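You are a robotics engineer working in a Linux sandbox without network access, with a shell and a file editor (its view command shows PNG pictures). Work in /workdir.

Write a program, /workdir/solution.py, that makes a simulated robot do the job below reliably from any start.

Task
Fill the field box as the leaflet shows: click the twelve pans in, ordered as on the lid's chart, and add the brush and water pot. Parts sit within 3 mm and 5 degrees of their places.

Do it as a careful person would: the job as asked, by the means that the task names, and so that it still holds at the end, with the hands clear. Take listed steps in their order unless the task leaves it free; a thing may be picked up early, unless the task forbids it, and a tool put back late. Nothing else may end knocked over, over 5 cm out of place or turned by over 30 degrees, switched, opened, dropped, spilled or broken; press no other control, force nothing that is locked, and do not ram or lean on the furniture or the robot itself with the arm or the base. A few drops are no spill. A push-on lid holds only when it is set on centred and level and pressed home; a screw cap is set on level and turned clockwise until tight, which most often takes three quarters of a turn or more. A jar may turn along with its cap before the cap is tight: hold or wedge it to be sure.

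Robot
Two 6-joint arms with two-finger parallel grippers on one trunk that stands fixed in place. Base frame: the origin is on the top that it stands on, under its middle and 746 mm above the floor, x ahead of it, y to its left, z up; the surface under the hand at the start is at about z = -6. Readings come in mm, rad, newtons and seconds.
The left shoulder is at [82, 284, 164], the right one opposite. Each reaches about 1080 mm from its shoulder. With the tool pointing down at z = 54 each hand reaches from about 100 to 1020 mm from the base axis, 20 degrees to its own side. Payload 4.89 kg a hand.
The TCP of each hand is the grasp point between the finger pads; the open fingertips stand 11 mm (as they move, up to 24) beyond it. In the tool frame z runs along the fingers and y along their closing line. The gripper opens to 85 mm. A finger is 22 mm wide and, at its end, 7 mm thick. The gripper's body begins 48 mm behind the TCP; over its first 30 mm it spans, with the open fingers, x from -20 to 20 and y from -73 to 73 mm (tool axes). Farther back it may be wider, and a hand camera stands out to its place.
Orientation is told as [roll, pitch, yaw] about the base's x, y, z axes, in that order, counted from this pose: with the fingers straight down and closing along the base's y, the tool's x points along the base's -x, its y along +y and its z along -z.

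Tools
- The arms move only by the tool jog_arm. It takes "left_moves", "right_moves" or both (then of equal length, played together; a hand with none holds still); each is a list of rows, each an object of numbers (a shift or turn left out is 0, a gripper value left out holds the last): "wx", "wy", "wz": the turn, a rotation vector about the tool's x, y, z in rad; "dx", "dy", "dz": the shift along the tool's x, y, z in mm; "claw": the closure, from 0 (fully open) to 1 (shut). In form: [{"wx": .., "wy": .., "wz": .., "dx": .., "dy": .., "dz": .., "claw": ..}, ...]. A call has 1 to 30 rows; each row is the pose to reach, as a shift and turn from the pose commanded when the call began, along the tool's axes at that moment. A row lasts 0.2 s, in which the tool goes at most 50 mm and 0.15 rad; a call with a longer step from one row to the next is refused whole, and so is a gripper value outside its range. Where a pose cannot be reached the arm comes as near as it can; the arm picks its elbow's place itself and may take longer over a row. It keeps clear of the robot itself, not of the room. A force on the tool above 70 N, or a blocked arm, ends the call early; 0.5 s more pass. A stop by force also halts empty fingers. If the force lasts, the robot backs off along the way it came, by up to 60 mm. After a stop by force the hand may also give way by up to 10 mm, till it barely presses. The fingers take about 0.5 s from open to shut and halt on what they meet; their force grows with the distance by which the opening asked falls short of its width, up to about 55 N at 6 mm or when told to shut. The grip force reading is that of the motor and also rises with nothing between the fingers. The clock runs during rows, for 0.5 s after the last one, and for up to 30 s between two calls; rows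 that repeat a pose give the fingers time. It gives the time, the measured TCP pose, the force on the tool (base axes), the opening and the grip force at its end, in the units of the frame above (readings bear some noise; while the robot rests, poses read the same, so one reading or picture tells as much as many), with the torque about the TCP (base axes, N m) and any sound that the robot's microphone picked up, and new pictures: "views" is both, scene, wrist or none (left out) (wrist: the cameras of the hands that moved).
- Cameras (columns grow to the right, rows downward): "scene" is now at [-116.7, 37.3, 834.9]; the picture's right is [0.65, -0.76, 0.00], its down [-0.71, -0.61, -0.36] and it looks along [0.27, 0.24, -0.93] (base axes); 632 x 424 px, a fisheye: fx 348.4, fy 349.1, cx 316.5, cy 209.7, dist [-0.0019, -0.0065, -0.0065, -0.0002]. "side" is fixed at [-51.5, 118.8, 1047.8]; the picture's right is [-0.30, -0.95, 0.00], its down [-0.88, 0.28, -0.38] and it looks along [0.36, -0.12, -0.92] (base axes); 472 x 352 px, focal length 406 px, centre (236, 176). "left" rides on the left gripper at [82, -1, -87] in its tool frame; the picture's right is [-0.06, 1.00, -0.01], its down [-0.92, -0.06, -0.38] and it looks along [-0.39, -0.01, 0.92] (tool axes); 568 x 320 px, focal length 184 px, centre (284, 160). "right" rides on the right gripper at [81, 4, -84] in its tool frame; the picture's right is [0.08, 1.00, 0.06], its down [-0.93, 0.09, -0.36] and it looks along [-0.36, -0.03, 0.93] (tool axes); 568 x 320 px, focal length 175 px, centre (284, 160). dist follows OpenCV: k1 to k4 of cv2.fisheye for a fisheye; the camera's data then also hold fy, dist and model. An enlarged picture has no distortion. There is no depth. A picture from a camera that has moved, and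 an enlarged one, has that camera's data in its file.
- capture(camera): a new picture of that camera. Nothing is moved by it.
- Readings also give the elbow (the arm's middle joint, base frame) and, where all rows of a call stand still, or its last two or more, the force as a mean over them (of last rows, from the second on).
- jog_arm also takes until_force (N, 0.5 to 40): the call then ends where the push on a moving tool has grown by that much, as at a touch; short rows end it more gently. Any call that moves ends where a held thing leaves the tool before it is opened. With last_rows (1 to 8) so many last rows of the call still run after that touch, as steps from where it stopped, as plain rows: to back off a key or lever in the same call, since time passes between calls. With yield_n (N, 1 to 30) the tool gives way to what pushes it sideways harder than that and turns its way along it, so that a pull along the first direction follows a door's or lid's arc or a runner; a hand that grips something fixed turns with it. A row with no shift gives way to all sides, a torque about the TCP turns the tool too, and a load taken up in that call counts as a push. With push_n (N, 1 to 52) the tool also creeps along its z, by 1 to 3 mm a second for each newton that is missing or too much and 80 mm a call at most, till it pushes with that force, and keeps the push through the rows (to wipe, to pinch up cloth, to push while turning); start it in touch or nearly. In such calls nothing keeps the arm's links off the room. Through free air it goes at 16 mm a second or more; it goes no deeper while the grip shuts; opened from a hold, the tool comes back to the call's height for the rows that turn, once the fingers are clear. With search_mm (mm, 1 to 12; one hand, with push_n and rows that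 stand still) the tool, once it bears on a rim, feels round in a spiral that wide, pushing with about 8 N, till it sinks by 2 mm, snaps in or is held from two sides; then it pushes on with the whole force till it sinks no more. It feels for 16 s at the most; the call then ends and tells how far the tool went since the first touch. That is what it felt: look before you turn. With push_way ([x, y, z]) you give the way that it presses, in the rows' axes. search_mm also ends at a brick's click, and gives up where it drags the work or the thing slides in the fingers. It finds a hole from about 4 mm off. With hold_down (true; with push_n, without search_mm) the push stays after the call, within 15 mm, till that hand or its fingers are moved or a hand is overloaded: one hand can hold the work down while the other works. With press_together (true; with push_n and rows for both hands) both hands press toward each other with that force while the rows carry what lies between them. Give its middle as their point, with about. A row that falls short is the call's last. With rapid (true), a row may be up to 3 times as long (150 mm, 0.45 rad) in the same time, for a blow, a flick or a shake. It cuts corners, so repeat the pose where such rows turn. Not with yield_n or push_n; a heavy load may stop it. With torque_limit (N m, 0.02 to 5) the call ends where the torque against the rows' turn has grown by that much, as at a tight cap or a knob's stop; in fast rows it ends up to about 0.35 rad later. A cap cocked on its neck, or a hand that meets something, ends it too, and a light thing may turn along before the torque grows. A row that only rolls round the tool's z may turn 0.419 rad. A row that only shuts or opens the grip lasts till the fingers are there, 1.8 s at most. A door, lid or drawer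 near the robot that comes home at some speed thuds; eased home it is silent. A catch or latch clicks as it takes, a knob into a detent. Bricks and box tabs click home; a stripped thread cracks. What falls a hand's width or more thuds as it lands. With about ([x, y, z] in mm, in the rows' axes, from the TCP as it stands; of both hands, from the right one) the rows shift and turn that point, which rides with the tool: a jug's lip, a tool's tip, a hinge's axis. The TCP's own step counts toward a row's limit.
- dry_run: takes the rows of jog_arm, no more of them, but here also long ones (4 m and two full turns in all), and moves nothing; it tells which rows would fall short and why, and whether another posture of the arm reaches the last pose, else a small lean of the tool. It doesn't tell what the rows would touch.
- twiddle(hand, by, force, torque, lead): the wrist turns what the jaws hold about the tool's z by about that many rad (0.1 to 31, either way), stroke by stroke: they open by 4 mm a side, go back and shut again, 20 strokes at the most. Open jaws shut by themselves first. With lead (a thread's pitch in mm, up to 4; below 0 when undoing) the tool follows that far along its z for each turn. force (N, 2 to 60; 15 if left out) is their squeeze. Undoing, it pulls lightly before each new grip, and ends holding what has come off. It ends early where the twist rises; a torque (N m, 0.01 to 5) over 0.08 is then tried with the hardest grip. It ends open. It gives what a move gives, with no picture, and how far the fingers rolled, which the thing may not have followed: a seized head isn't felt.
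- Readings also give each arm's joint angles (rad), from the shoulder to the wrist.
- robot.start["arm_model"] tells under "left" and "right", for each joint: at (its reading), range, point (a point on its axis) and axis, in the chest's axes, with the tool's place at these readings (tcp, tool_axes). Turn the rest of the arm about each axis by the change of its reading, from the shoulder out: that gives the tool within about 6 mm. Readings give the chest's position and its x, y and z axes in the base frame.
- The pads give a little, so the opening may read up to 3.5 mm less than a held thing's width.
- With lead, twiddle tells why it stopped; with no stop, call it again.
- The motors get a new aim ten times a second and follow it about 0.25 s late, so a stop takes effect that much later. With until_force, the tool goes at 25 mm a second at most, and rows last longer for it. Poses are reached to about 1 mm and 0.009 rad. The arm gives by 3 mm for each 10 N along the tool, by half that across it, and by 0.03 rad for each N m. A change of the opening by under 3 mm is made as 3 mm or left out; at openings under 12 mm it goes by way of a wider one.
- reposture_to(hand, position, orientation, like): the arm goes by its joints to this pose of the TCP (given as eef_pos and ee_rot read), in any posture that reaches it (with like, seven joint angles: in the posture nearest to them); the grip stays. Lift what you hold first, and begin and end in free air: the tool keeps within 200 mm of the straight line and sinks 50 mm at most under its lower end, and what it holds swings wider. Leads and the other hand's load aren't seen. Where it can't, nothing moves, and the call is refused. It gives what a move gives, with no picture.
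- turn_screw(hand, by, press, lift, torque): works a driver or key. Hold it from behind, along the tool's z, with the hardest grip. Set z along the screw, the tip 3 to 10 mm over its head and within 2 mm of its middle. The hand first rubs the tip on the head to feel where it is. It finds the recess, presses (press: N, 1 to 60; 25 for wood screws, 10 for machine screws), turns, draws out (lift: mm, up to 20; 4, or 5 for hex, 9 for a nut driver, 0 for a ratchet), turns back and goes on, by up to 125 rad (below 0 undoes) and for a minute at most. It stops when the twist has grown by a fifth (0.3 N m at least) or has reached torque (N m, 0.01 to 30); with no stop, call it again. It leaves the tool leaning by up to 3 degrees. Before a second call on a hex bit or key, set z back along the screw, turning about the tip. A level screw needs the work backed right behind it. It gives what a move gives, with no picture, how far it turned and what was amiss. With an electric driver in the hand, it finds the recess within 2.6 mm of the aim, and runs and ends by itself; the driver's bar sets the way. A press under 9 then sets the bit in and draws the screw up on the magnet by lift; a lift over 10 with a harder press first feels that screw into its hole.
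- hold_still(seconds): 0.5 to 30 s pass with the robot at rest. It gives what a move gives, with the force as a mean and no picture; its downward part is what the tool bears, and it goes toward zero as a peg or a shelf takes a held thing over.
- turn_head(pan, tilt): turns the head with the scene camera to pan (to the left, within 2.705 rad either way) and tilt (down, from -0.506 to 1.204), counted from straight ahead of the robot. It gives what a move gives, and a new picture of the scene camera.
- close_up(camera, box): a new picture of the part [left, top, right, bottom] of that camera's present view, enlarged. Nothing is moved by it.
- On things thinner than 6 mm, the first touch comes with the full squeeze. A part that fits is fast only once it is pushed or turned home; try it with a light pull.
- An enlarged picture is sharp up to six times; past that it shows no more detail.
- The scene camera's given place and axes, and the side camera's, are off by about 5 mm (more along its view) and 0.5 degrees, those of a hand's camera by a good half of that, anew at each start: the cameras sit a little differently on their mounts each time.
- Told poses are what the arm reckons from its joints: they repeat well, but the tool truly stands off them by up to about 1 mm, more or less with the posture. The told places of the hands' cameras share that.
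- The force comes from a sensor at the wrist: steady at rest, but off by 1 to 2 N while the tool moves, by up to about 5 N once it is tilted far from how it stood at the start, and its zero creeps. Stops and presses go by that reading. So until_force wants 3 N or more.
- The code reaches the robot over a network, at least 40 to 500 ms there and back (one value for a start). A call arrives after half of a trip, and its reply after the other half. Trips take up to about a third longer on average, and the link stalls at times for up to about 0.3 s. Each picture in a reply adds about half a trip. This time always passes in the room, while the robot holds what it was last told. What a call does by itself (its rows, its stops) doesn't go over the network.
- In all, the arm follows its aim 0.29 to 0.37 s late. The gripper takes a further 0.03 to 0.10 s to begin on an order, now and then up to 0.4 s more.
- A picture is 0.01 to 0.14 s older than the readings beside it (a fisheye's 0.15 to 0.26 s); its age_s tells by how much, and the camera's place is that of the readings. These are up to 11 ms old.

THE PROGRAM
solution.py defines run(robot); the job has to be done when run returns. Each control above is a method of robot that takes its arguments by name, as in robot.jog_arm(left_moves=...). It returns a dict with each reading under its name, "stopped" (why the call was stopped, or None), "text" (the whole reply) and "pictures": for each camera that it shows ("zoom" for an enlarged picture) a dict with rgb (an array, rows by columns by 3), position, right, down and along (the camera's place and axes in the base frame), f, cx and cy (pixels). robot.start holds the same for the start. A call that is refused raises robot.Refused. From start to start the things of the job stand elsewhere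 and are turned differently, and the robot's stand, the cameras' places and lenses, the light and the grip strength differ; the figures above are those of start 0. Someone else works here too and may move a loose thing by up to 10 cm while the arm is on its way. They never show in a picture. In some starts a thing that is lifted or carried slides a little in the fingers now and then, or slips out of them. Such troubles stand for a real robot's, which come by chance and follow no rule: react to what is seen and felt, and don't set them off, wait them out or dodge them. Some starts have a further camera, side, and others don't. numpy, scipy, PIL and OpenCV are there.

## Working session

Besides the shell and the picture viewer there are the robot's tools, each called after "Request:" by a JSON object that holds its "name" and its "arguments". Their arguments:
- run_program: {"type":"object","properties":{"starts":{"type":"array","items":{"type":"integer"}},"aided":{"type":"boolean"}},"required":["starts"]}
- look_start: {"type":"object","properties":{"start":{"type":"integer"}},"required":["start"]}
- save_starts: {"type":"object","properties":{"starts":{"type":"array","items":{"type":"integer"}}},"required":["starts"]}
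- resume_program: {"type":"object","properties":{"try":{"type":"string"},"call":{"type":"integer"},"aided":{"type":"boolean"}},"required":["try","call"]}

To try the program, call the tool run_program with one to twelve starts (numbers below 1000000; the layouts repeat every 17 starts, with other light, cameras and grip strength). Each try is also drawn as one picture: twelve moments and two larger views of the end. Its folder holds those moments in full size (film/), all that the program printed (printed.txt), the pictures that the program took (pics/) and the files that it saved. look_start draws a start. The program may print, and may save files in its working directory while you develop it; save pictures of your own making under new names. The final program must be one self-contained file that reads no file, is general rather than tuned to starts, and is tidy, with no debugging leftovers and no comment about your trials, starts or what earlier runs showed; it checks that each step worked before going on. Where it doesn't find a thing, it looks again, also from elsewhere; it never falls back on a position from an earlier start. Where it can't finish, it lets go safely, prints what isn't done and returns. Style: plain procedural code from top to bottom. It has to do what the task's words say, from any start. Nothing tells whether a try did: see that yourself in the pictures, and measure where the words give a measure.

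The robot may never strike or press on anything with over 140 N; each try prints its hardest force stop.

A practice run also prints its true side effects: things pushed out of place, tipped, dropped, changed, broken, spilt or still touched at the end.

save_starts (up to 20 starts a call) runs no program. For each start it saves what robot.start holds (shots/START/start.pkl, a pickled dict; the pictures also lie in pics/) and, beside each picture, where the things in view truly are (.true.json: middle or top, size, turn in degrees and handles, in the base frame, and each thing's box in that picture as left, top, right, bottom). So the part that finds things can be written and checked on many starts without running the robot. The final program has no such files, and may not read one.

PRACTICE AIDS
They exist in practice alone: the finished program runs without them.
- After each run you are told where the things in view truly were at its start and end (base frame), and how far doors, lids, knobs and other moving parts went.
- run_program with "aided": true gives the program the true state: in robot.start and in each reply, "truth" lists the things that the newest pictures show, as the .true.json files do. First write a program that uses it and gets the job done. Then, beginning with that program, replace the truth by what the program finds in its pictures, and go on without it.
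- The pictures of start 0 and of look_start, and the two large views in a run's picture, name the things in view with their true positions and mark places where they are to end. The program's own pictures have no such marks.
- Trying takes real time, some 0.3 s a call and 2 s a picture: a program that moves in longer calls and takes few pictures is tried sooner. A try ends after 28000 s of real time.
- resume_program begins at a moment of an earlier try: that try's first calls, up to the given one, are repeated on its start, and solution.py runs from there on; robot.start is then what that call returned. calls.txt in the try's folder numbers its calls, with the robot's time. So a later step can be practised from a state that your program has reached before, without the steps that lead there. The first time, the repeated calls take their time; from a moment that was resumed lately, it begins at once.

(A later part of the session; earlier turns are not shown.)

```bash
cd /workdir && mkdir -p dev && cat > dev/summ.py <<'E'
import pickle,json,glob,numpy as np
for s in range(17):
    d=pickle.load(open(f'shots/{s}/start.pkl','rb'))
    th={}
    for f in glob.glob(f'shots/{s}/pics/*.true.json'):
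        for t in json.load(open(f))['things']: th[t['name']]=t
    print('==',s,list(d['pictures']),d['left_eef_pos'],d['right_eef_pos'],d['head pan, tilt'],d['pictures']['scene']['position'],[ (p['f'],p['rgb'].shape[:2]) for p in d['pictures'].values()], d['chest position'])
    for n,t in sorted(th.items(),key=lambda a:'pan' in a[0]):
        print('   ',n,t['centre'],t['size'],t['yaw'],t['tilt'],t['foot_top_z'],{k:v for k,v in t.items() if k not in('name','centre','size','yaw','tilt','foot_top_z','box')})
E
python3 dev/summ.py; python3 -c "import cv2,scipy,numpy;print(cv2.__version__,scipy.__version__,numpy.__version__)"; python3 -c "import matplotlib"
```

```text
== 0 ['scene', 'right', 'left', 'side'] [495.1, 355.6, 292.9] [557.6, -61.8, 240.0] [0.71, 1.201] [-116.7   37.3  834.9] [(348.4, (424, 632)), (174.9, (320, 568)), (184.3, (320, 568)), (406.0, (352, 472))] [-0.1, 0.1, 164.0]
    field box [291.0, 66.0, 4.0] [213.0, 118.0, 19.0] -100.0 0 [-6.0, 13.0] {}
    travel brush [305.0, 467.0, 0.0] [143.0, 11.0, 11.0] 172.0 0 [-6.0, 5.0] {}
    steel water pot [436.0, -62.0, 10.0] [39.0, 39.0, 32.0] -48.0 0 [-6.0, 26.0] {}
    field box leaflet [621.0, 74.0, 127.0] [420.0, 193.0, 265.0] -102.0 0 [-6.0, 260.0] {}
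    primrose paint pan [188.0, -319.0, -1.0] [18.0, 28.0, 10.0] -76.0 0 [-6.0, 4.0] {}
    marigold paint pan [391.0, -202.0, 6.0] [18.0, 28.0, 10.0] 177.0 0 [1.0, 10.0] {}
    vermilion paint pan [417.0, 361.0, 5.0] [18.0, 28.0, 10.0] 164.0 0 [0.0, 10.0] {}
    magenta paint pan [323.0, 309.0, 5.0] [18.0, 28.0, 10.0] 50.0 0 [0.0, 10.0] {}
    violet paint pan [129.0, 206.0, -1.0] [18.0, 28.0, 10.0] -83.0 0 [-6.0, 4.0] {}
    cobalt paint pan [311.0, -204.0, 6.0] [18.0, 28.0, 10.0] 119.0 0 [1.0, 10.0] {}
    turquoise paint pan [387.0, -127.0, 6.0] [18.0, 28.0, 10.0] 169.0 0 [1.0, 10.0] {}
    leaf green paint pan [413.0, 266.0, 5.0] [18.0, 28.0, 10.0] -41.0 0 [0.0, 10.0] {}
    buff paint pan [134.0, 117.0, -1.0] [18.0, 28.0, 10.0] -39.0 0 [-6.0, 4.0] {}
    sepia paint pan [418.0, 480.0, -1.0] [18.0, 28.0, 10.0] 144.0 0 [-6.0, 4.0] {}
    slate paint pan [311.0, -149.0, 6.0] [18.0, 28.0, 10.0] -16.0 0 [1.0, 10.0] {}
    lamp black paint pan [166.0, 252.0, -1.0] [18.0, 28.0, 10.0] 76.0 0 [-6.0, 4.0] {}
== 1 ['scene', 'right', 'left', 'side'] [561.1, -3.0, 337.4] [405.1, -482.5, 252.2] [-0.091, 1.201] [-103.    -5.1  834.9] [(339.0, (424, 632)), (215.4, (320, 568)), (182.6, (320, 568)), (300.1, (352, 472))] [0.2, -0.0, 164.1]
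    field box [317.0, -16.0, 7.0] [224.0, 124.0, 20.0] -84.0 0 [-3.0, 16.0] {}
    travel brush [368.0, 254.0, 13.0] [150.0, 12.0, 12.0] 29.0 124 [0.0, 26.0] {}
    steel water pot [328.0, -352.0, 20.0] [41.0, 41.0, 34.0] 167.0 0 [3.0, 36.0] {}
    field box leaflet [615.0, 15.0, 129.0] [420.0, 193.0, 265.0] -88.0 0 [-3.0, 262.0] {}
    primrose paint pan [167.0, -103.0, 2.0] [19.0, 30.0, 10.0] 154.0 0 [-3.0, 7.0] {}
    marigold paint pan [289.0, -254.0, 8.0] [19.0, 30.0, 10.0] 100.0 0 [3.0, 13.0] {}
    vermilion paint pan [301.0, -303.0, 8.0] [19.0, 30.0, 10.0] -54.0 0 [3.0, 13.0] {}
    magenta paint pan [364.0, -310.0, 8.0] [19.0, 30.0, 10.0] 151.0 0 [3.0, 13.0] {}
    violet paint pan [230.0, 364.0, 2.0] [19.0, 30.0, 10.0] -106.0 0 [-3.0, 7.0] {}
    cobalt paint pan [353.0, 184.0, 8.0] [19.0, 30.0, 10.0] 171.0 0 [3.0, 13.0] {}
    turquoise paint pan [104.0, -62.0, 2.0] [19.0, 30.0, 10.0] -45.0 0 [-3.0, 7.0] {}
    leaf green paint pan [297.0, 248.0, 8.0] [19.0, 30.0, 10.0] 94.0 0 [3.0, 13.0] {}
    buff paint pan [468.0, -214.0, 2.0] [19.0, 30.0, 10.0] 146.0 0 [-3.0, 7.0] {}
    sepia paint pan [350.0, -246.0, 8.0] [19.0, 30.0, 10.0] 21.0 0 [3.0, 13.0] {}
    slate paint pan [207.0, 188.0, 8.0] [19.0, 30.0, 10.0] 5.0 0 [3.0, 13.0] {}
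    lamp black paint pan [459.0, 168.0, 2.0] [19.0, 30.0, 10.0] 22.0 0 [-3.0, 7.0] {}
== 2 ['scene', 'right', 'left', 'side'] [539.4, 156.9, 242.0] [524.4, -327.3, 235.0] [-0.463, 1.201] [-108.8  -25.5  834.9] [(321.8, (424, 632)), (196.6, (320, 568)), (196.8, (320, 568)), (439.7, (352, 472))] [0.2, -0.2, 163.8]
    field box [299.0, -109.0, 5.0] [216.0, 120.0, 19.0] -90.0 0 [-4.0, 15.0] {}
    travel brush [331.0, 266.0, 14.0] [145.0, 11.0, 11.0] 145.0 15 [0.0, 27.0] {}
    steel water pot [71.0, -109.0, 12.0] [40.0, 40.0, 32.0] -59.0 0 [-4.0, 28.0] {}
    field box leaflet [623.0, -77.0, 128.0] [420.0, 193.0, 265.0] -85.0 0 [-4.0, 261.0] {}
    primrose paint pan [471.0, -218.0, 1.0] [18.0, 29.0, 10.0] -1.0 0 [-4.0, 6.0] {}
    marigold paint pan [372.0, 165.0, 6.0] [18.0, 29.0, 10.0] 79.0 0 [1.0, 11.0] {}
    vermilion paint pan [355.0, -292.0, 7.0] [18.0, 29.0, 10.0] 12.0 0 [2.0, 12.0] {}
    magenta paint pan [303.0, -267.0, 7.0] [18.0, 29.0, 10.0] 42.0 0 [2.0, 12.0] {}
    violet paint pan [124.0, -48.0, 1.0] [18.0, 29.0, 10.0] -88.0 0 [-4.0, 6.0] {}
    cobalt paint pan [226.0, -433.0, 7.0] [18.0, 29.0, 10.0] -8.0 0 [2.0, 12.0] {}
    turquoise paint pan [331.0, 308.0, 1.0] [18.0, 29.0, 10.0] -63.0 0 [-4.0, 6.0] {}
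    leaf green paint pan [388.0, 102.0, 6.0] [18.0, 29.0, 10.0] -37.0 0 [1.0, 11.0] {}
    buff paint pan [327.0, -355.0, 7.0] [18.0, 29.0, 10.0] 3.0 0 [2.0, 12.0] {}
    sepia paint pan [470.0, 51.0, 1.0] [18.0, 29.0, 10.0] 74.0 0 [-4.0, 6.0] {}
    slate paint pan [367.0, -334.0, 7.0] [18.0, 29.0, 10.0] 38.0 0 [2.0, 12.0] {}
    lamp black paint pan [160.0, 80.0, 1.0] [18.0, 29.0, 10.0] -119.0 0 [-4.0, 6.0] {}
== 3 ['scene', 'right', 'left', 'side'] [464.4, 458.8, 320.4] [473.6, 21.1, 312.7] [0.691, 1.201] [-115.9   36.4  834.9] [(327.4, (424, 632)), (213.6, (320, 568)), (182.5, (320, 568)), (317.7, (352, 472))] [0.2, -0.1, 164.1]
    field box [220.0, 65.0, 6.0] [237.0, 132.0, 21.0] -97.0 0 [-4.0, 17.0] {}
    travel brush [156.0, 273.0, 16.0] [159.0, 12.0, 12.0] -23.0 0 [9.0, 22.0] {}
    steel water pot [147.0, -198.0, 20.0] [44.0, 44.0, 36.0] -97.0 0 [2.0, 37.0] {}
    field box leaflet [552.0, 34.0, 128.0] [420.0, 193.0, 265.0] -101.0 0 [-4.0, 261.0] {}
    primrose paint pan [375.0, -79.0, 1.0] [20.0, 31.0, 11.0] 7.0 0 [-4.0, 7.0] {}
    marigold paint pan [235.0, -171.0, 7.0] [20.0, 31.0, 11.0] 21.0 0 [2.0, 13.0] {}
    vermilion paint pan [299.0, -98.0, 7.0] [20.0, 31.0, 11.0] 98.0 0 [2.0, 13.0] {}
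    magenta paint pan [278.0, 278.0, 8.0] [20.0, 31.0, 11.0] 56.0 0 [2.0, 13.0] {}
    violet paint pan [334.0, 246.0, 8.0] [20.0, 31.0, 11.0] -104.0 0 [2.0, 13.0] {}
    cobalt paint pan [220.0, -101.0, 7.0] [20.0, 31.0, 11.0] 4.0 0 [2.0, 13.0] {}
    turquoise paint pan [45.0, 98.0, 1.0] [20.0, 31.0, 11.0] 91.0 0 [-4.0, 7.0] {}
    leaf green paint pan [296.0, -180.0, 7.0] [20.0, 31.0, 11.0] 164.0 0 [2.0, 13.0] {}
    buff paint pan [375.0, -137.0, 1.0] [20.0, 31.0, 11.0] -43.0 0 [-4.0, 7.0] {}
    sepia paint pan [431.0, 234.0, 1.0] [20.0, 31.0, 11.0] -39.0 0 [-4.0, 7.0] {}
    slate paint pan [339.0, 286.0, 8.0] [20.0, 31.0, 11.0] -65.0 0 [2.0, 13.0] {}
    lamp black paint pan [260.0, 470.0, 1.0] [20.0, 31.0, 11.0] -124.0 0 [-4.0, 7.0] {}
== 4 ['scene', 'right', 'left', 'side'] [386.2, -38.1, 321.3] [490.9, -514.1, 243.3] [-0.288, 0.997] [-91.1 -20.4 848. ] [(323.3, (424, 632)), (197.0, (320, 568)), (175.7, (320, 568)), (424.0, (352, 472))] [0.0, 0.2, 164.0]
    field box [289.0, -83.0, 10.0] [236.0, 131.0, 21.0] -77.0 0 [-1.0, 20.0] {}
    travel brush [217.0, 316.0, 18.0] [158.0, 12.0, 12.0] -148.0 6 [7.0, 29.0] {}
    steel water pot [162.0, -149.0, 17.0] [44.0, 44.0, 35.0] 163.0 0 [-1.0, 35.0] {}
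    field box leaflet [600.0, -58.0, 132.0] [420.0, 193.0, 265.0] -84.0 0 [-1.0, 265.0] {}
    primrose paint pan [462.0, -155.0, 5.0] [20.0, 31.0, 11.0] 80.0 0 [-1.0, 10.0] {}
    marigold paint pan [376.0, -363.0, 10.0] [20.0, 31.0, 11.0] 21.0 0 [5.0, 16.0] {}
    vermilion paint pan [388.0, -320.0, 10.0] [20.0, 31.0, 11.0] -97.0 0 [5.0, 16.0] {}
    magenta paint pan [318.0, -289.0, 10.0] [20.0, 31.0, 11.0] -23.0 0 [5.0, 16.0] {}
    violet paint pan [112.0, 11.0, 5.0] [20.0, 31.0, 11.0] 165.0 0 [-1.0, 10.0] {}
    cobalt paint pan [386.0, -249.0, 10.0] [20.0, 31.0, 11.0] 93.0 0 [5.0, 16.0] {}
    turquoise paint pan [280.0, -263.0, 10.0] [20.0, 31.0, 11.0] 10.0 0 [5.0, 16.0] {}
    leaf green paint pan [319.0, 142.0, 11.0] [20.0, 31.0, 11.0] 10.0 0 [6.0, 16.0] {}
    buff paint pan [223.0, 248.0, 11.0] [20.0, 31.0, 11.0] -53.0 0 [6.0, 16.0] {}
    sepia paint pan [94.0, 84.0, 5.0] [20.0, 31.0, 11.0] -38.0 0 [-1.0, 10.0] {}
    slate paint pan [184.0, 134.0, 11.0] [20.0, 31.0, 11.0] -80.0 0 [6.0, 16.0] {}
    lamp black paint pan [279.0, 172.0, 11.0] [20.0, 31.0, 11.0] 91.0 0 [6.0, 16.0] {}
== 5 ['scene', 'right', 'left', 'side'] [421.5, 491.3, 292.5] [469.9, 66.5, 239.1] [-0.183, 1.201] [-103.8  -10.4  834.8] [(335.4, (424, 632)), (216.5, (320, 568)), (219.3, (320, 568)), (320.7, (352, 472))] [-0.0, -0.2, 164.0]
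    field box [247.0, 109.0, 2.0] [235.0, 130.0, 21.0] -86.0 0 [-8.0, 13.0] {}
    travel brush [155.0, 326.0, 10.0] [157.0, 12.0, 12.0] -3.0 7 [-5.0, 26.0] {}
    steel water pot [322.0, -317.0, 10.0] [43.0, 43.0, 35.0] -136.0 0 [-8.0, 27.0] {}
    field box leaflet [575.0, 125.0, 125.0] [420.0, 193.0, 265.0] -81.0 0 [-8.0, 257.0] {}
    primrose paint pan [358.0, -139.0, 4.0] [20.0, 31.0, 11.0] 58.0 0 [-2.0, 9.0] {}
    marigold paint pan [301.0, -81.0, 4.0] [20.0, 31.0, 11.0] -98.0 0 [-2.0, 9.0] {}
    vermilion paint pan [289.0, -168.0, 4.0] [20.0, 31.0, 11.0] 92.0 0 [-2.0, 9.0] {}
    magenta paint pan [274.0, 382.0, 4.0] [20.0, 31.0, 11.0] 141.0 0 [-2.0, 9.0] {}
    violet paint pan [261.0, 516.0, -3.0] [20.0, 31.0, 11.0] -37.0 0 [-8.0, 3.0] {}
    cobalt paint pan [330.0, 321.0, 4.0] [20.0, 31.0, 11.0] -73.0 0 [-2.0, 9.0] {}
    turquoise paint pan [76.0, 95.0, -3.0] [20.0, 31.0, 11.0] -55.0 0 [-8.0, 3.0] {}
    leaf green paint pan [237.0, -81.0, 4.0] [20.0, 31.0, 11.0] 57.0 0 [-2.0, 9.0] {}
    buff paint pan [446.0, -90.0, -3.0] [20.0, 31.0, 11.0] 9.0 0 [-8.0, 3.0] {}
    sepia paint pan [113.0, 149.0, -3.0] [20.0, 31.0, 11.0] -24.0 0 [-8.0, 3.0] {}
    slate paint pan [354.0, -51.0, 4.0] [20.0, 31.0, 11.0] -63.0 0 [-2.0, 9.0] {}
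    lamp black paint pan [97.0, 240.0, -3.0] [20.0, 31.0, 11.0] 117.0 0 [-8.0, 3.0] {}
== 6 ['scene', 'right', 'left', 'side'] [521.7, 208.1, 267.2] [523.4, -201.9, 252.3] [-0.323, 1.201] [-105.8  -18.2  834.9] [(309.7, (424, 632)), (193.9, (320, 568)), (220.1, (320, 568)), (471.2, (352, 472))] [-0.2, -0.3, 164.2]
    field box [307.0, 14.0, 3.0] [225.0, 125.0, 20.0] -92.0 0 [-7.0, 13.0] {}
    travel brush [263.0, 369.0, 12.0] [151.0, 12.0, 12.0] 68.0 7 [-2.0, 26.0] {}
    steel water pot [530.0, -242.0, 10.0] [42.0, 42.0, 34.0] -130.0 0 [-7.0, 27.0] {}
    field box leaflet [624.0, 67.0, 126.0] [420.0, 193.0, 265.0] -83.0 0 [-7.0, 258.0] {}
    primrose paint pan [413.0, -82.0, -2.0] [19.0, 30.0, 10.0] 88.0 0 [-7.0, 4.0] {}
    marigold paint pan [371.0, -161.0, 5.0] [19.0, 30.0, 10.0] -136.0 0 [0.0, 10.0] {}
    vermilion paint pan [350.0, 216.0, 4.0] [19.0, 30.0, 10.0] 33.0 0 [-1.0, 9.0] {}
    magenta paint pan [329.0, -183.0, 5.0] [19.0, 30.0, 10.0] -6.0 0 [0.0, 10.0] {}
    violet paint pan [461.0, 163.0, -2.0] [19.0, 30.0, 10.0] -135.0 0 [-7.0, 4.0] {}
    cobalt paint pan [384.0, -229.0, 5.0] [19.0, 30.0, 10.0] 77.0 0 [0.0, 10.0] {}
    turquoise paint pan [448.0, 252.0, -2.0] [19.0, 30.0, 10.0] 145.0 0 [-7.0, 4.0] {}
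    leaf green paint pan [288.0, 185.0, 4.0] [19.0, 30.0, 10.0] 172.0 0 [-1.0, 9.0] {}
    buff paint pan [328.0, -408.0, -2.0] [19.0, 30.0, 10.0] -10.0 0 [-7.0, 4.0] {}
    sepia paint pan [116.0, 12.0, -2.0] [19.0, 30.0, 10.0] 106.0 0 [-7.0, 4.0] {}
    slate paint pan [290.0, 235.0, 4.0] [19.0, 30.0, 10.0] -171.0 0 [-1.0, 9.0] {}
    lamp black paint pan [293.0, -261.0, 5.0] [19.0, 30.0, 10.0] 166.0 0 [0.0, 10.0] {}
== 7 ['scene', 'right', 'left', 'side'] [560.9, 368.8, 292.7] [542.7, -142.4, 300.7] [-0.368, 1.201] [-106.6  -20.6  834.8] [(328.1, (424, 632)), (213.8, (320, 568)), (184.1, (320, 568)), (350.8, (352, 472))] [-0.1, -0.0, 163.7]
    field box [302.0, -45.0, 8.0] [219.0, 122.0, 19.0] -74.0 0 [-2.0, 17.0] {}
    travel brush [277.0, 311.0, 16.0] [147.0, 11.0, 11.0] 172.0 0 [10.0, 22.0] {}
    steel water pot [551.0, -313.0, 14.0] [41.0, 41.0, 33.0] -158.0 0 [-2.0, 31.0] {}
    field box leaflet [621.0, -14.0, 131.0] [420.0, 193.0, 265.0] -85.0 0 [-2.0, 263.0] {}
    primrose paint pan [88.0, -125.0, 3.0] [18.0, 29.0, 10.0] 99.0 0 [-2.0, 8.0] {}
    marigold paint pan [335.0, -221.0, 9.0] [18.0, 29.0, 10.0] 62.0 0 [4.0, 14.0] {}
    vermilion paint pan [259.0, 222.0, 9.0] [18.0, 29.0, 10.0] 9.0 0 [4.0, 14.0] {}
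    magenta paint pan [351.0, 224.0, 9.0] [18.0, 29.0, 10.0] -66.0 0 [4.0, 14.0] {}
    violet paint pan [172.0, 41.0, 3.0] [18.0, 29.0, 10.0] 168.0 0 [-2.0, 8.0] {}
    cobalt paint pan [394.0, -216.0, 9.0] [18.0, 29.0, 10.0] 9.0 0 [4.0, 14.0] {}
    turquoise paint pan [460.0, 196.0, 3.0] [18.0, 29.0, 10.0] 175.0 0 [-2.0, 8.0] {}
    leaf green paint pan [323.0, -328.0, 9.0] [18.0, 29.0, 10.0] 69.0 0 [4.0, 14.0] {}
    buff paint pan [490.0, -171.0, 3.0] [18.0, 29.0, 10.0] 175.0 0 [-2.0, 8.0] {}
    sepia paint pan [353.0, 144.0, 9.0] [18.0, 29.0, 10.0] -98.0 0 [4.0, 14.0] {}
    slate paint pan [411.0, -298.0, 9.0] [18.0, 29.0, 10.0] 6.0 0 [4.0, 14.0] {}
    lamp black paint pan [466.0, 137.0, 3.0] [18.0, 29.0, 10.0] -167.0 0 [-2.0, 8.0] {}
== 8 ['scene', 'right', 'left', 'side'] [557.6, 62.7, 306.0] [528.9, -472.0, 290.3] [-0.281, 0.826] [-81.4 -22.7 861.1] [(329.3, (424, 632)), (205.6, (320, 568)), (213.4, (320, 568)), (483.6, (352, 472))] [-0.0, -0.1, 164.0]
    field box [333.0, 42.0, 4.0] [233.0, 129.0, 21.0] -95.0 0 [-6.0, 14.0] {}
    travel brush [194.0, 259.0, 7.0] [156.0, 12.0, 12.0] 14.0 94 [-7.0, 21.0] {}
    steel water pot [349.0, -285.0, 17.0] [43.0, 43.0, 35.0] -123.0 0 [-1.0, 34.0] {}
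    field box leaflet [657.0, 6.0, 126.0] [420.0, 193.0, 265.0] -93.0 0 [-6.0, 259.0] {}
    primrose paint pan [468.0, -181.0, -1.0] [20.0, 31.0, 11.0] -70.0 0 [-6.0, 4.0] {}
    marigold paint pan [391.0, -175.0, 5.0] [20.0, 31.0, 11.0] -56.0 0 [-1.0, 10.0] {}
    vermilion paint pan [288.0, 322.0, 5.0] [20.0, 31.0, 11.0] -31.0 0 [0.0, 11.0] {}
    magenta paint pan [369.0, -233.0, 5.0] [20.0, 31.0, 11.0] 54.0 0 [-1.0, 10.0] {}
    violet paint pan [275.0, 475.0, -1.0] [20.0, 31.0, 11.0] 157.0 0 [-6.0, 4.0] {}
    cobalt paint pan [407.0, 235.0, 5.0] [20.0, 31.0, 11.0] -95.0 0 [0.0, 11.0] {}
    turquoise paint pan [318.0, -220.0, 5.0] [20.0, 31.0, 11.0] 83.0 0 [-1.0, 10.0] {}
    leaf green paint pan [361.0, 245.0, 5.0] [20.0, 31.0, 11.0] -111.0 0 [0.0, 11.0] {}
    buff paint pan [142.0, -8.0, -1.0] [20.0, 31.0, 11.0] -4.0 0 [-6.0, 4.0] {}
    sepia paint pan [328.0, -159.0, 5.0] [20.0, 31.0, 11.0] -120.0 0 [-1.0, 10.0] {}
    slate paint pan [342.0, 339.0, 5.0] [20.0, 31.0, 11.0] -82.0 0 [0.0, 11.0] {}
    lamp black paint pan [453.0, 470.0, -1.0] [20.0, 31.0, 11.0] -4.0 0 [-6.0, 4.0] {}
== 9 ['scene', 'right', 'left', 'side'] [527.3, 191.6, 254.6] [622.6, -382.0, 234.9] [-0.096, 0.986] [-87.9  -6.9 848.8] [(346.5, (424, 632)), (185.4, (320, 568)), (174.8, (320, 568)), (375.5, (352, 472))] [0.1, 0.1, 164.0]
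    field box [286.0, -93.0, 3.0] [213.0, 118.0, 19.0] -92.0 0 [-6.0, 13.0] {}
    travel brush [376.0, 295.0, -1.0] [143.0, 11.0, 11.0] -37.0 0 [-6.0, 5.0] {}
    steel water pot [62.0, -62.0, 10.0] [39.0, 39.0, 32.0] 83.0 0 [-6.0, 26.0] {}
    field box leaflet [608.0, -65.0, 127.0] [420.0, 193.0, 265.0] -93.0 0 [-6.0, 259.0] {}
    primrose paint pan [448.0, -242.0, -1.0] [18.0, 28.0, 10.0] -156.0 0 [-6.0, 4.0] {}
    marigold paint pan [351.0, -279.0, 5.0] [18.0, 28.0, 10.0] 30.0 0 [0.0, 10.0] {}
    vermilion paint pan [380.0, 93.0, 4.0] [18.0, 28.0, 10.0] 166.0 0 [0.0, 9.0] {}
    magenta paint pan [297.0, -266.0, 5.0] [18.0, 28.0, 10.0] -54.0 0 [0.0, 10.0] {}
    violet paint pan [280.0, 210.0, 4.0] [18.0, 28.0, 10.0] 76.0 0 [0.0, 9.0] {}
    cobalt paint pan [315.0, -363.0, 5.0] [18.0, 28.0, 10.0] 87.0 0 [0.0, 10.0] {}
    turquoise paint pan [465.0, 44.0, -1.0] [18.0, 28.0, 10.0] 173.0 0 [-6.0, 4.0] {}
    leaf green paint pan [353.0, 190.0, 4.0] [18.0, 28.0, 10.0] 37.0 0 [0.0, 9.0] {}
    buff paint pan [551.0, -312.0, -1.0] [18.0, 28.0, 10.0] -17.0 0 [-6.0, 4.0] {}
    sepia paint pan [226.0, 332.0, -1.0] [18.0, 28.0, 10.0] 165.0 0 [-6.0, 4.0] {}
    slate paint pan [339.0, -326.0, 5.0] [18.0, 28.0, 10.0] 130.0 0 [0.0, 10.0] {}
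    lamp black paint pan [131.0, 59.0, -1.0] [18.0, 28.0, 10.0] 20.0 0 [-6.0, 4.0] {}
== 10 ['scene', 'right', 'left', 'side'] [557.6, 61.3, 283.6] [478.5, -293.2, 323.3] [-0.18, 1.052] [-93.1 -12.2 844.1] [(340.3, (424, 632)), (211.8, (320, 568)), (209.1, (320, 568)), (402.9, (352, 472))] [0.2, 0.0, 164.2]
    field box [309.0, -81.0, 8.0] [222.0, 123.0, 20.0] -93.0 0 [-2.0, 18.0] {}
    travel brush [337.0, 345.0, 4.0] [149.0, 11.0, 11.0] -4.0 0 [-2.0, 9.0] {}
    steel water pot [473.0, -326.0, 15.0] [41.0, 41.0, 33.0] 110.0 0 [-2.0, 31.0] {}
    field box leaflet [642.0, -111.0, 131.0] [420.0, 193.0, 265.0] -97.0 0 [-2.0, 263.0] {}
    primrose paint pan [264.0, -391.0, 9.0] [19.0, 29.0, 10.0] -120.0 0 [4.0, 14.0] {}
    marigold paint pan [299.0, -284.0, 9.0] [19.0, 29.0, 10.0] -82.0 0 [4.0, 14.0] {}
    vermilion paint pan [256.0, 255.0, 9.0] [19.0, 29.0, 10.0] -72.0 0 [4.0, 14.0] {}
    magenta paint pan [349.0, 157.0, 9.0] [19.0, 29.0, 10.0] 39.0 0 [4.0, 14.0] {}
    violet paint pan [461.0, 68.0, 3.0] [19.0, 29.0, 10.0] 167.0 0 [-2.0, 8.0] {}
    cobalt paint pan [326.0, -327.0, 9.0] [19.0, 29.0, 10.0] -97.0 0 [4.0, 14.0] {}
    turquoise paint pan [226.0, 337.0, 3.0] [19.0, 29.0, 10.0] -7.0 0 [-2.0, 8.0] {}
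    leaf green paint pan [396.0, 92.0, 9.0] [19.0, 29.0, 10.0] 170.0 0 [4.0, 14.0] {}
    buff paint pan [437.0, -167.0, 3.0] [19.0, 29.0, 10.0] 13.0 0 [-2.0, 8.0] {}
    sepia paint pan [216.0, -364.0, 9.0] [19.0, 29.0, 10.0] -56.0 0 [4.0, 14.0] {}
    slate paint pan [335.0, -259.0, 9.0] [19.0, 29.0, 10.0] -69.0 0 [4.0, 14.0] {}
    lamp black paint pan [122.0, -20.0, 3.0] [19.0, 29.0, 10.0] -146.0 0 [-2.0, 8.0] {}
== 11 ['scene', 'right', 'left', 'side'] [471.7, -49.3, 231.0] [461.4, -605.4, 292.7] [-0.705, 1.197] [-116.3  -37.2  835. ] [(344.4, (424, 632)), (186.9, (320, 568)), (210.2, (320, 568)), (343.8, (352, 472))] [-0.0, -0.1, 164.0]
    field box [296.0, -84.0, 1.0] [229.0, 127.0, 20.0] -88.0 0 [-9.0, 11.0] {}
    travel brush [280.0, 295.0, -3.0] [153.0, 12.0, 12.0] 178.0 0 [-9.0, 2.0] {}
    steel water pot [42.0, -159.0, 8.0] [42.0, 42.0, 34.0] -167.0 0 [-9.0, 25.0] {}
    field box leaflet [594.0, -100.0, 123.0] [420.0, 193.0, 265.0] -93.0 0 [-9.0, 256.0] {}
    primrose paint pan [345.0, -501.0, -4.0] [19.0, 30.0, 11.0] 97.0 0 [-9.0, 1.0] {}
    marigold paint pan [279.0, 147.0, 2.0] [19.0, 30.0, 11.0] 1.0 0 [-3.0, 7.0] {}
    vermilion paint pan [392.0, -286.0, 2.0] [19.0, 30.0, 11.0] 156.0 0 [-4.0, 7.0] {}
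    magenta paint pan [384.0, -338.0, 2.0] [19.0, 30.0, 11.0] 28.0 0 [-4.0, 7.0] {}
    violet paint pan [291.0, -313.0, 2.0] [19.0, 30.0, 11.0] -1.0 0 [-4.0, 7.0] {}
    cobalt paint pan [347.0, -271.0, 2.0] [19.0, 30.0, 11.0] 65.0 0 [-4.0, 7.0] {}
    turquoise paint pan [212.0, 187.0, 2.0] [19.0, 30.0, 11.0] 159.0 0 [-3.0, 7.0] {}
    leaf green paint pan [342.0, 112.0, 2.0] [19.0, 30.0, 11.0] 135.0 0 [-3.0, 7.0] {}
    buff paint pan [440.0, -182.0, -4.0] [19.0, 30.0, 11.0] 84.0 0 [-9.0, 1.0] {}
    sepia paint pan [171.0, -181.0, -4.0] [19.0, 30.0, 11.0] 90.0 0 [-9.0, 1.0] {}
    slate paint pan [360.0, 213.0, 2.0] [19.0, 30.0, 11.0] -107.0 0 [-3.0, 7.0] {}
    lamp black paint pan [457.0, 81.0, -4.0] [19.0, 30.0, 11.0] -170.0 0 [-9.0, 1.0] {}
== 12 ['scene', 'right', 'left', 'side'] [521.2, 207.1, 233.1] [530.1, -305.2, 238.8] [-0.412, 0.941] [-91.  -30.1 852.1] [(361.1, (424, 632)), (203.4, (320, 568)), (192.0, (320, 568)), (334.9, (352, 472))] [0.1, -0.1, 164.0]
    field box [252.0, -36.0, 1.0] [218.0, 121.0, 19.0] -82.0 0 [-9.0, 10.0] {}
    travel brush [334.0, 266.0, 6.0] [146.0, 11.0, 11.0] 71.0 3 [-3.0, 14.0] {}
    steel water pot [277.0, -453.0, 7.0] [40.0, 40.0, 33.0] -7.0 0 [-9.0, 24.0] {}
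    field box leaflet [593.0, -23.0, 124.0] [420.0, 193.0, 265.0] -87.0 0 [-9.0, 256.0] {}
    primrose paint pan [172.0, -261.0, -4.0] [18.0, 29.0, 10.0] -145.0 0 [-9.0, 1.0] {}
    marigold paint pan [334.0, 170.0, 2.0] [18.0, 29.0, 10.0] 55.0 0 [-3.0, 7.0] {}
    vermilion paint pan [298.0, -203.0, 3.0] [18.0, 29.0, 10.0] 124.0 0 [-2.0, 8.0] {}
    magenta paint pan [328.0, -244.0, 3.0] [18.0, 29.0, 10.0] -48.0 0 [-2.0, 8.0] {}
    violet paint pan [59.0, 82.0, -4.0] [18.0, 29.0, 10.0] 36.0 0 [-9.0, 1.0] {}
    cobalt paint pan [276.0, 210.0, 2.0] [18.0, 29.0, 10.0] -85.0 0 [-3.0, 7.0] {}
    turquoise paint pan [112.0, 61.0, -4.0] [18.0, 29.0, 10.0] -23.0 0 [-9.0, 1.0] {}
    leaf green paint pan [387.0, -280.0, 3.0] [18.0, 29.0, 10.0] 27.0 0 [-2.0, 8.0] {}
    buff paint pan [396.0, -124.0, -4.0] [18.0, 29.0, 10.0] -93.0 0 [-9.0, 1.0] {}
    sepia paint pan [270.0, 382.0, -4.0] [18.0, 29.0, 10.0] 93.0 0 [-9.0, 1.0] {}
    slate paint pan [388.0, -215.0, 3.0] [18.0, 29.0, 10.0] -169.0 0 [-2.0, 8.0] {}
    lamp black paint pan [426.0, 201.0, -4.0] [18.0, 29.0, 10.0] 96.0 0 [-9.0, 1.0] {}
== 13 ['scene', 'right', 'left', 'side'] [546.2, 128.2, 258.1] [572.7, -303.8, 258.5] [0.372, 1.021] [-94.5  25.6 846.4] [(348.1, (424, 632)), (199.8, (320, 568)), (183.9, (320, 568)), (337.6, (352, 472))] [-0.0, 0.0, 164.2]
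    field box [243.0, -18.0, 9.0] [221.0, 122.0, 19.0] -91.0 0 [-1.0, 18.0] {}
    travel brush [289.0, 414.0, 10.0] [148.0, 11.0, 11.0] 65.0 6 [-4.0, 24.0] {}
    steel water pot [212.0, -320.0, 21.0] [41.0, 41.0, 33.0] -75.0 0 [5.0, 38.0] {}
    field box leaflet [567.0, -31.0, 132.0] [420.0, 193.0, 265.0] -93.0 0 [-1.0, 264.0] {}
    primrose paint pan [482.0, -286.0, 4.0] [18.0, 29.0, 10.0] 21.0 0 [-1.0, 9.0] {}
    marigold paint pan [308.0, 255.0, 10.0] [18.0, 29.0, 10.0] -26.0 0 [5.0, 15.0] {}
    vermilion paint pan [402.0, -275.0, 10.0] [18.0, 29.0, 10.0] -160.0 0 [5.0, 15.0] {}
    magenta paint pan [240.0, 296.0, 10.0] [18.0, 29.0, 10.0] 147.0 0 [5.0, 15.0] {}
    violet paint pan [224.0, 168.0, 10.0] [18.0, 29.0, 10.0] -92.0 0 [5.0, 15.0] {}
    cobalt paint pan [299.0, 167.0, 10.0] [18.0, 29.0, 10.0] -90.0 0 [5.0, 15.0] {}
    turquoise paint pan [270.0, -273.0, 10.0] [18.0, 29.0, 10.0] -139.0 0 [5.0, 15.0] {}
    leaf green paint pan [285.0, -213.0, 10.0] [18.0, 29.0, 10.0] -176.0 0 [5.0, 15.0] {}
    buff paint pan [360.0, -124.0, 4.0] [18.0, 29.0, 10.0] -152.0 0 [-1.0, 9.0] {}
    sepia paint pan [113.0, 142.0, 4.0] [18.0, 29.0, 10.0] 155.0 0 [-1.0, 9.0] {}
    slate paint pan [367.0, -206.0, 10.0] [18.0, 29.0, 10.0] 70.0 0 [5.0, 15.0] {}
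    lamp black paint pan [343.0, 185.0, 10.0] [18.0, 29.0, 10.0] 62.0 0 [5.0, 15.0] {}
== 14 ['scene', 'right', 'left', 'side'] [553.5, -92.7, 258.8] [397.2, -578.6, 274.6] [-0.312, 1.115] [-99.5 -19.6 840. ] [(336.7, (424, 632)), (212.4, (320, 568)), (190.3, (320, 568)), (458.5, (352, 472))] [0.1, 0.1, 163.9]
    field box [298.0, -99.0, 7.0] [240.0, 133.0, 21.0] -90.0 0 [-3.0, 18.0] {}
    travel brush [180.0, 263.0, 17.0] [160.0, 12.0, 12.0] 147.0 0 [10.0, 23.0] {}
    steel water pot [55.0, -163.0, 15.0] [44.0, 44.0, 36.0] -177.0 0 [-3.0, 33.0] {}
    field box leaflet [625.0, -70.0, 129.0] [420.0, 193.0, 265.0] -85.0 0 [-3.0, 262.0] {}
    primrose paint pan [464.0, -411.0, 2.0] [20.0, 32.0, 11.0] 41.0 0 [-3.0, 8.0] {}
    marigold paint pan [361.0, 129.0, 9.0] [20.0, 32.0, 11.0] 93.0 0 [3.0, 14.0] {}
    vermilion paint pan [344.0, 264.0, 9.0] [20.0, 32.0, 11.0] -105.0 0 [3.0, 14.0] {}
    magenta paint pan [398.0, -342.0, 8.0] [20.0, 32.0, 11.0] -18.0 0 [2.0, 13.0] {}
    violet paint pan [394.0, 322.0, 2.0] [20.0, 32.0, 11.0] -21.0 0 [-3.0, 8.0] {}
    cobalt paint pan [316.0, 132.0, 9.0] [20.0, 32.0, 11.0] 15.0 0 [3.0, 14.0] {}
    turquoise paint pan [388.0, -301.0, 8.0] [20.0, 32.0, 11.0] 88.0 0 [2.0, 13.0] {}
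    leaf green paint pan [331.0, -367.0, 8.0] [20.0, 32.0, 11.0] 104.0 0 [2.0, 13.0] {}
    buff paint pan [478.0, -283.0, 2.0] [20.0, 32.0, 11.0] 35.0 0 [-3.0, 8.0] {}
    sepia paint pan [148.0, 66.0, 2.0] [20.0, 32.0, 11.0] -106.0 0 [-3.0, 8.0] {}
    slate paint pan [323.0, -291.0, 8.0] [20.0, 32.0, 11.0] -112.0 0 [2.0, 13.0] {}
    lamp black paint pan [473.0, 126.0, 2.0] [20.0, 32.0, 11.0] 67.0 0 [-3.0, 8.0] {}
== 15 ['scene', 'right', 'left', 'side'] [502.5, 326.8, 289.7] [536.1, -164.0, 247.6] [-0.042, 1.025] [-90.1  -2.9 846. ] [(318.6, (424, 632)), (178.3, (320, 568)), (185.8, (320, 568)), (458.0, (352, 472))] [0.0, -0.0, 164.0]
    field box [294.0, 56.0, 0.0] [223.0, 124.0, 20.0] -92.0 0 [-10.0, 10.0] {}
    travel brush [335.0, 457.0, -4.0] [149.0, 11.0, 11.0] -35.0 0 [-10.0, 2.0] {}
    steel water pot [441.0, -137.0, 7.0] [41.0, 41.0, 33.0] -40.0 0 [-10.0, 24.0] {}
    field box leaflet [617.0, 85.0, 123.0] [420.0, 193.0, 265.0] -95.0 0 [-10.0, 256.0] {}
    primrose paint pan [408.0, -69.0, -4.0] [19.0, 29.0, 10.0] -120.0 0 [-10.0, 1.0] {}
    marigold paint pan [280.0, 337.0, 1.0] [19.0, 29.0, 10.0] 123.0 0 [-4.0, 7.0] {}
    vermilion paint pan [339.0, -182.0, 2.0] [19.0, 29.0, 10.0] -170.0 0 [-3.0, 7.0] {}
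    magenta paint pan [280.0, -237.0, 2.0] [19.0, 29.0, 10.0] -179.0 0 [-3.0, 7.0] {}
    violet paint pan [296.0, 253.0, 1.0] [19.0, 29.0, 10.0] -135.0 0 [-4.0, 7.0] {}
    cobalt paint pan [256.0, 393.0, 1.0] [19.0, 29.0, 10.0] -153.0 0 [-4.0, 7.0] {}
    turquoise paint pan [370.0, 273.0, 1.0] [19.0, 29.0, 10.0] -150.0 0 [-4.0, 7.0] {}
    leaf green paint pan [320.0, -229.0, 2.0] [19.0, 29.0, 10.0] 98.0 0 [-3.0, 7.0] {}
    buff paint pan [226.0, -301.0, 2.0] [19.0, 29.0, 10.0] 90.0 0 [-3.0, 7.0] {}
    sepia paint pan [484.0, 248.0, -4.0] [19.0, 29.0, 10.0] -100.0 0 [-10.0, 1.0] {}
    slate paint pan [255.0, -154.0, 2.0] [19.0, 29.0, 10.0] -152.0 0 [-3.0, 7.0] {}
    lamp black paint pan [137.0, 150.0, -4.0] [19.0, 29.0, 10.0] 53.0 0 [-10.0, 1.0] {}
== 16 ['scene', 'right', 'left', 'side'] [556.2, 74.7, 313.9] [550.2, -418.6, 251.1] [-0.445, 1.201] [-108.4  -24.6  834.9] [(337.9, (424, 632)), (213.0, (320, 568)), (192.5, (320, 568)), (294.1, (352, 472))] [0.1, 0.0, 163.9]
    field box [294.0, -60.0, 6.0] [240.0, 133.0, 21.0] -84.0 0 [-4.0, 17.0] {}
    travel brush [248.0, 137.0, 12.0] [160.0, 12.0, 12.0] -162.0 3 [2.0, 23.0] {}
    steel water pot [354.0, -345.0, 20.0] [44.0, 44.0, 36.0] 64.0 0 [2.0, 38.0] {}
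    field box leaflet [622.0, -3.0, 129.0] [420.0, 193.0, 265.0] -87.0 0 [-4.0, 261.0] {}
    primrose paint pan [395.0, -152.0, 1.0] [20.0, 32.0, 11.0] 44.0 0 [-4.0, 7.0] {}
    marigold paint pan [288.0, 227.0, 8.0] [20.0, 32.0, 11.0] -40.0 0 [2.0, 13.0] {}
    vermilion paint pan [407.0, -293.0, 8.0] [20.0, 32.0, 11.0] -58.0 0 [2.0, 13.0] {}
    magenta paint pan [243.0, 193.0, 8.0] [20.0, 32.0, 11.0] -52.0 0 [2.0, 13.0] {}
    violet paint pan [361.0, 161.0, 8.0] [20.0, 32.0, 11.0] -66.0 0 [2.0, 13.0] {}
    cobalt paint pan [331.0, -292.0, 8.0] [20.0, 32.0, 11.0] -59.0 0 [2.0, 13.0] {}
    turquoise paint pan [405.0, -237.0, 8.0] [20.0, 32.0, 11.0] -85.0 0 [2.0, 13.0] {}
    leaf green paint pan [327.0, -254.0, 8.0] [20.0, 32.0, 11.0] -82.0 0 [2.0, 13.0] {}
    buff paint pan [504.0, -232.0, 1.0] [20.0, 32.0, 11.0] 21.0 0 [-4.0, 7.0] {}
    sepia paint pan [119.0, -36.0, 1.0] [20.0, 32.0, 11.0] 122.0 0 [-4.0, 7.0] {}
    slate paint pan [285.0, 292.0, 8.0] [20.0, 32.0, 11.0] 122.0 0 [2.0, 13.0] {}
    lamp black paint pan [283.0, 399.0, 1.0] [20.0, 32.0, 11.0] 69.0 0 [-4.0, 7.0] {}
4.12.0 1.16.1 2.3.5Traceback (most recent call last):
  File "<string>", line 1, in <module>
    import matplotlib
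ModuleNotFoundError: No module named 'matplotlib'
```

```bash
cd /workdir && python3 -c "
import cv2,numpy as np
ims=[cv2.imread(f'shots/{s}/pics/000_side.png') for s in range(17)]
ims=[cv2.resize(i,(472,352)) for i in ims]
ims.append(ims[0]*0)
cv2.imwrite('dev/m1.png',np.vstack([np.hstack(ims[i*3:i*3+3]) for i in range(3)]))
cv2.imwrite('dev/m2.png',np.vstack([np.hstack(ims[i*3:i*3+3]) for i in range(3,6)]))
ims=[cv2.imread(f'shots/{s}/pics/000_scene.png') for s in range(17)]
ims=[cv2.resize(i,(632,424)) for i in ims]
cv2.imwrite('dev/m3.png',np.vstack([np.hstack(ims[i*3:i*3+3]) for i in range(3)]))
"
```

```text
(no output)
```

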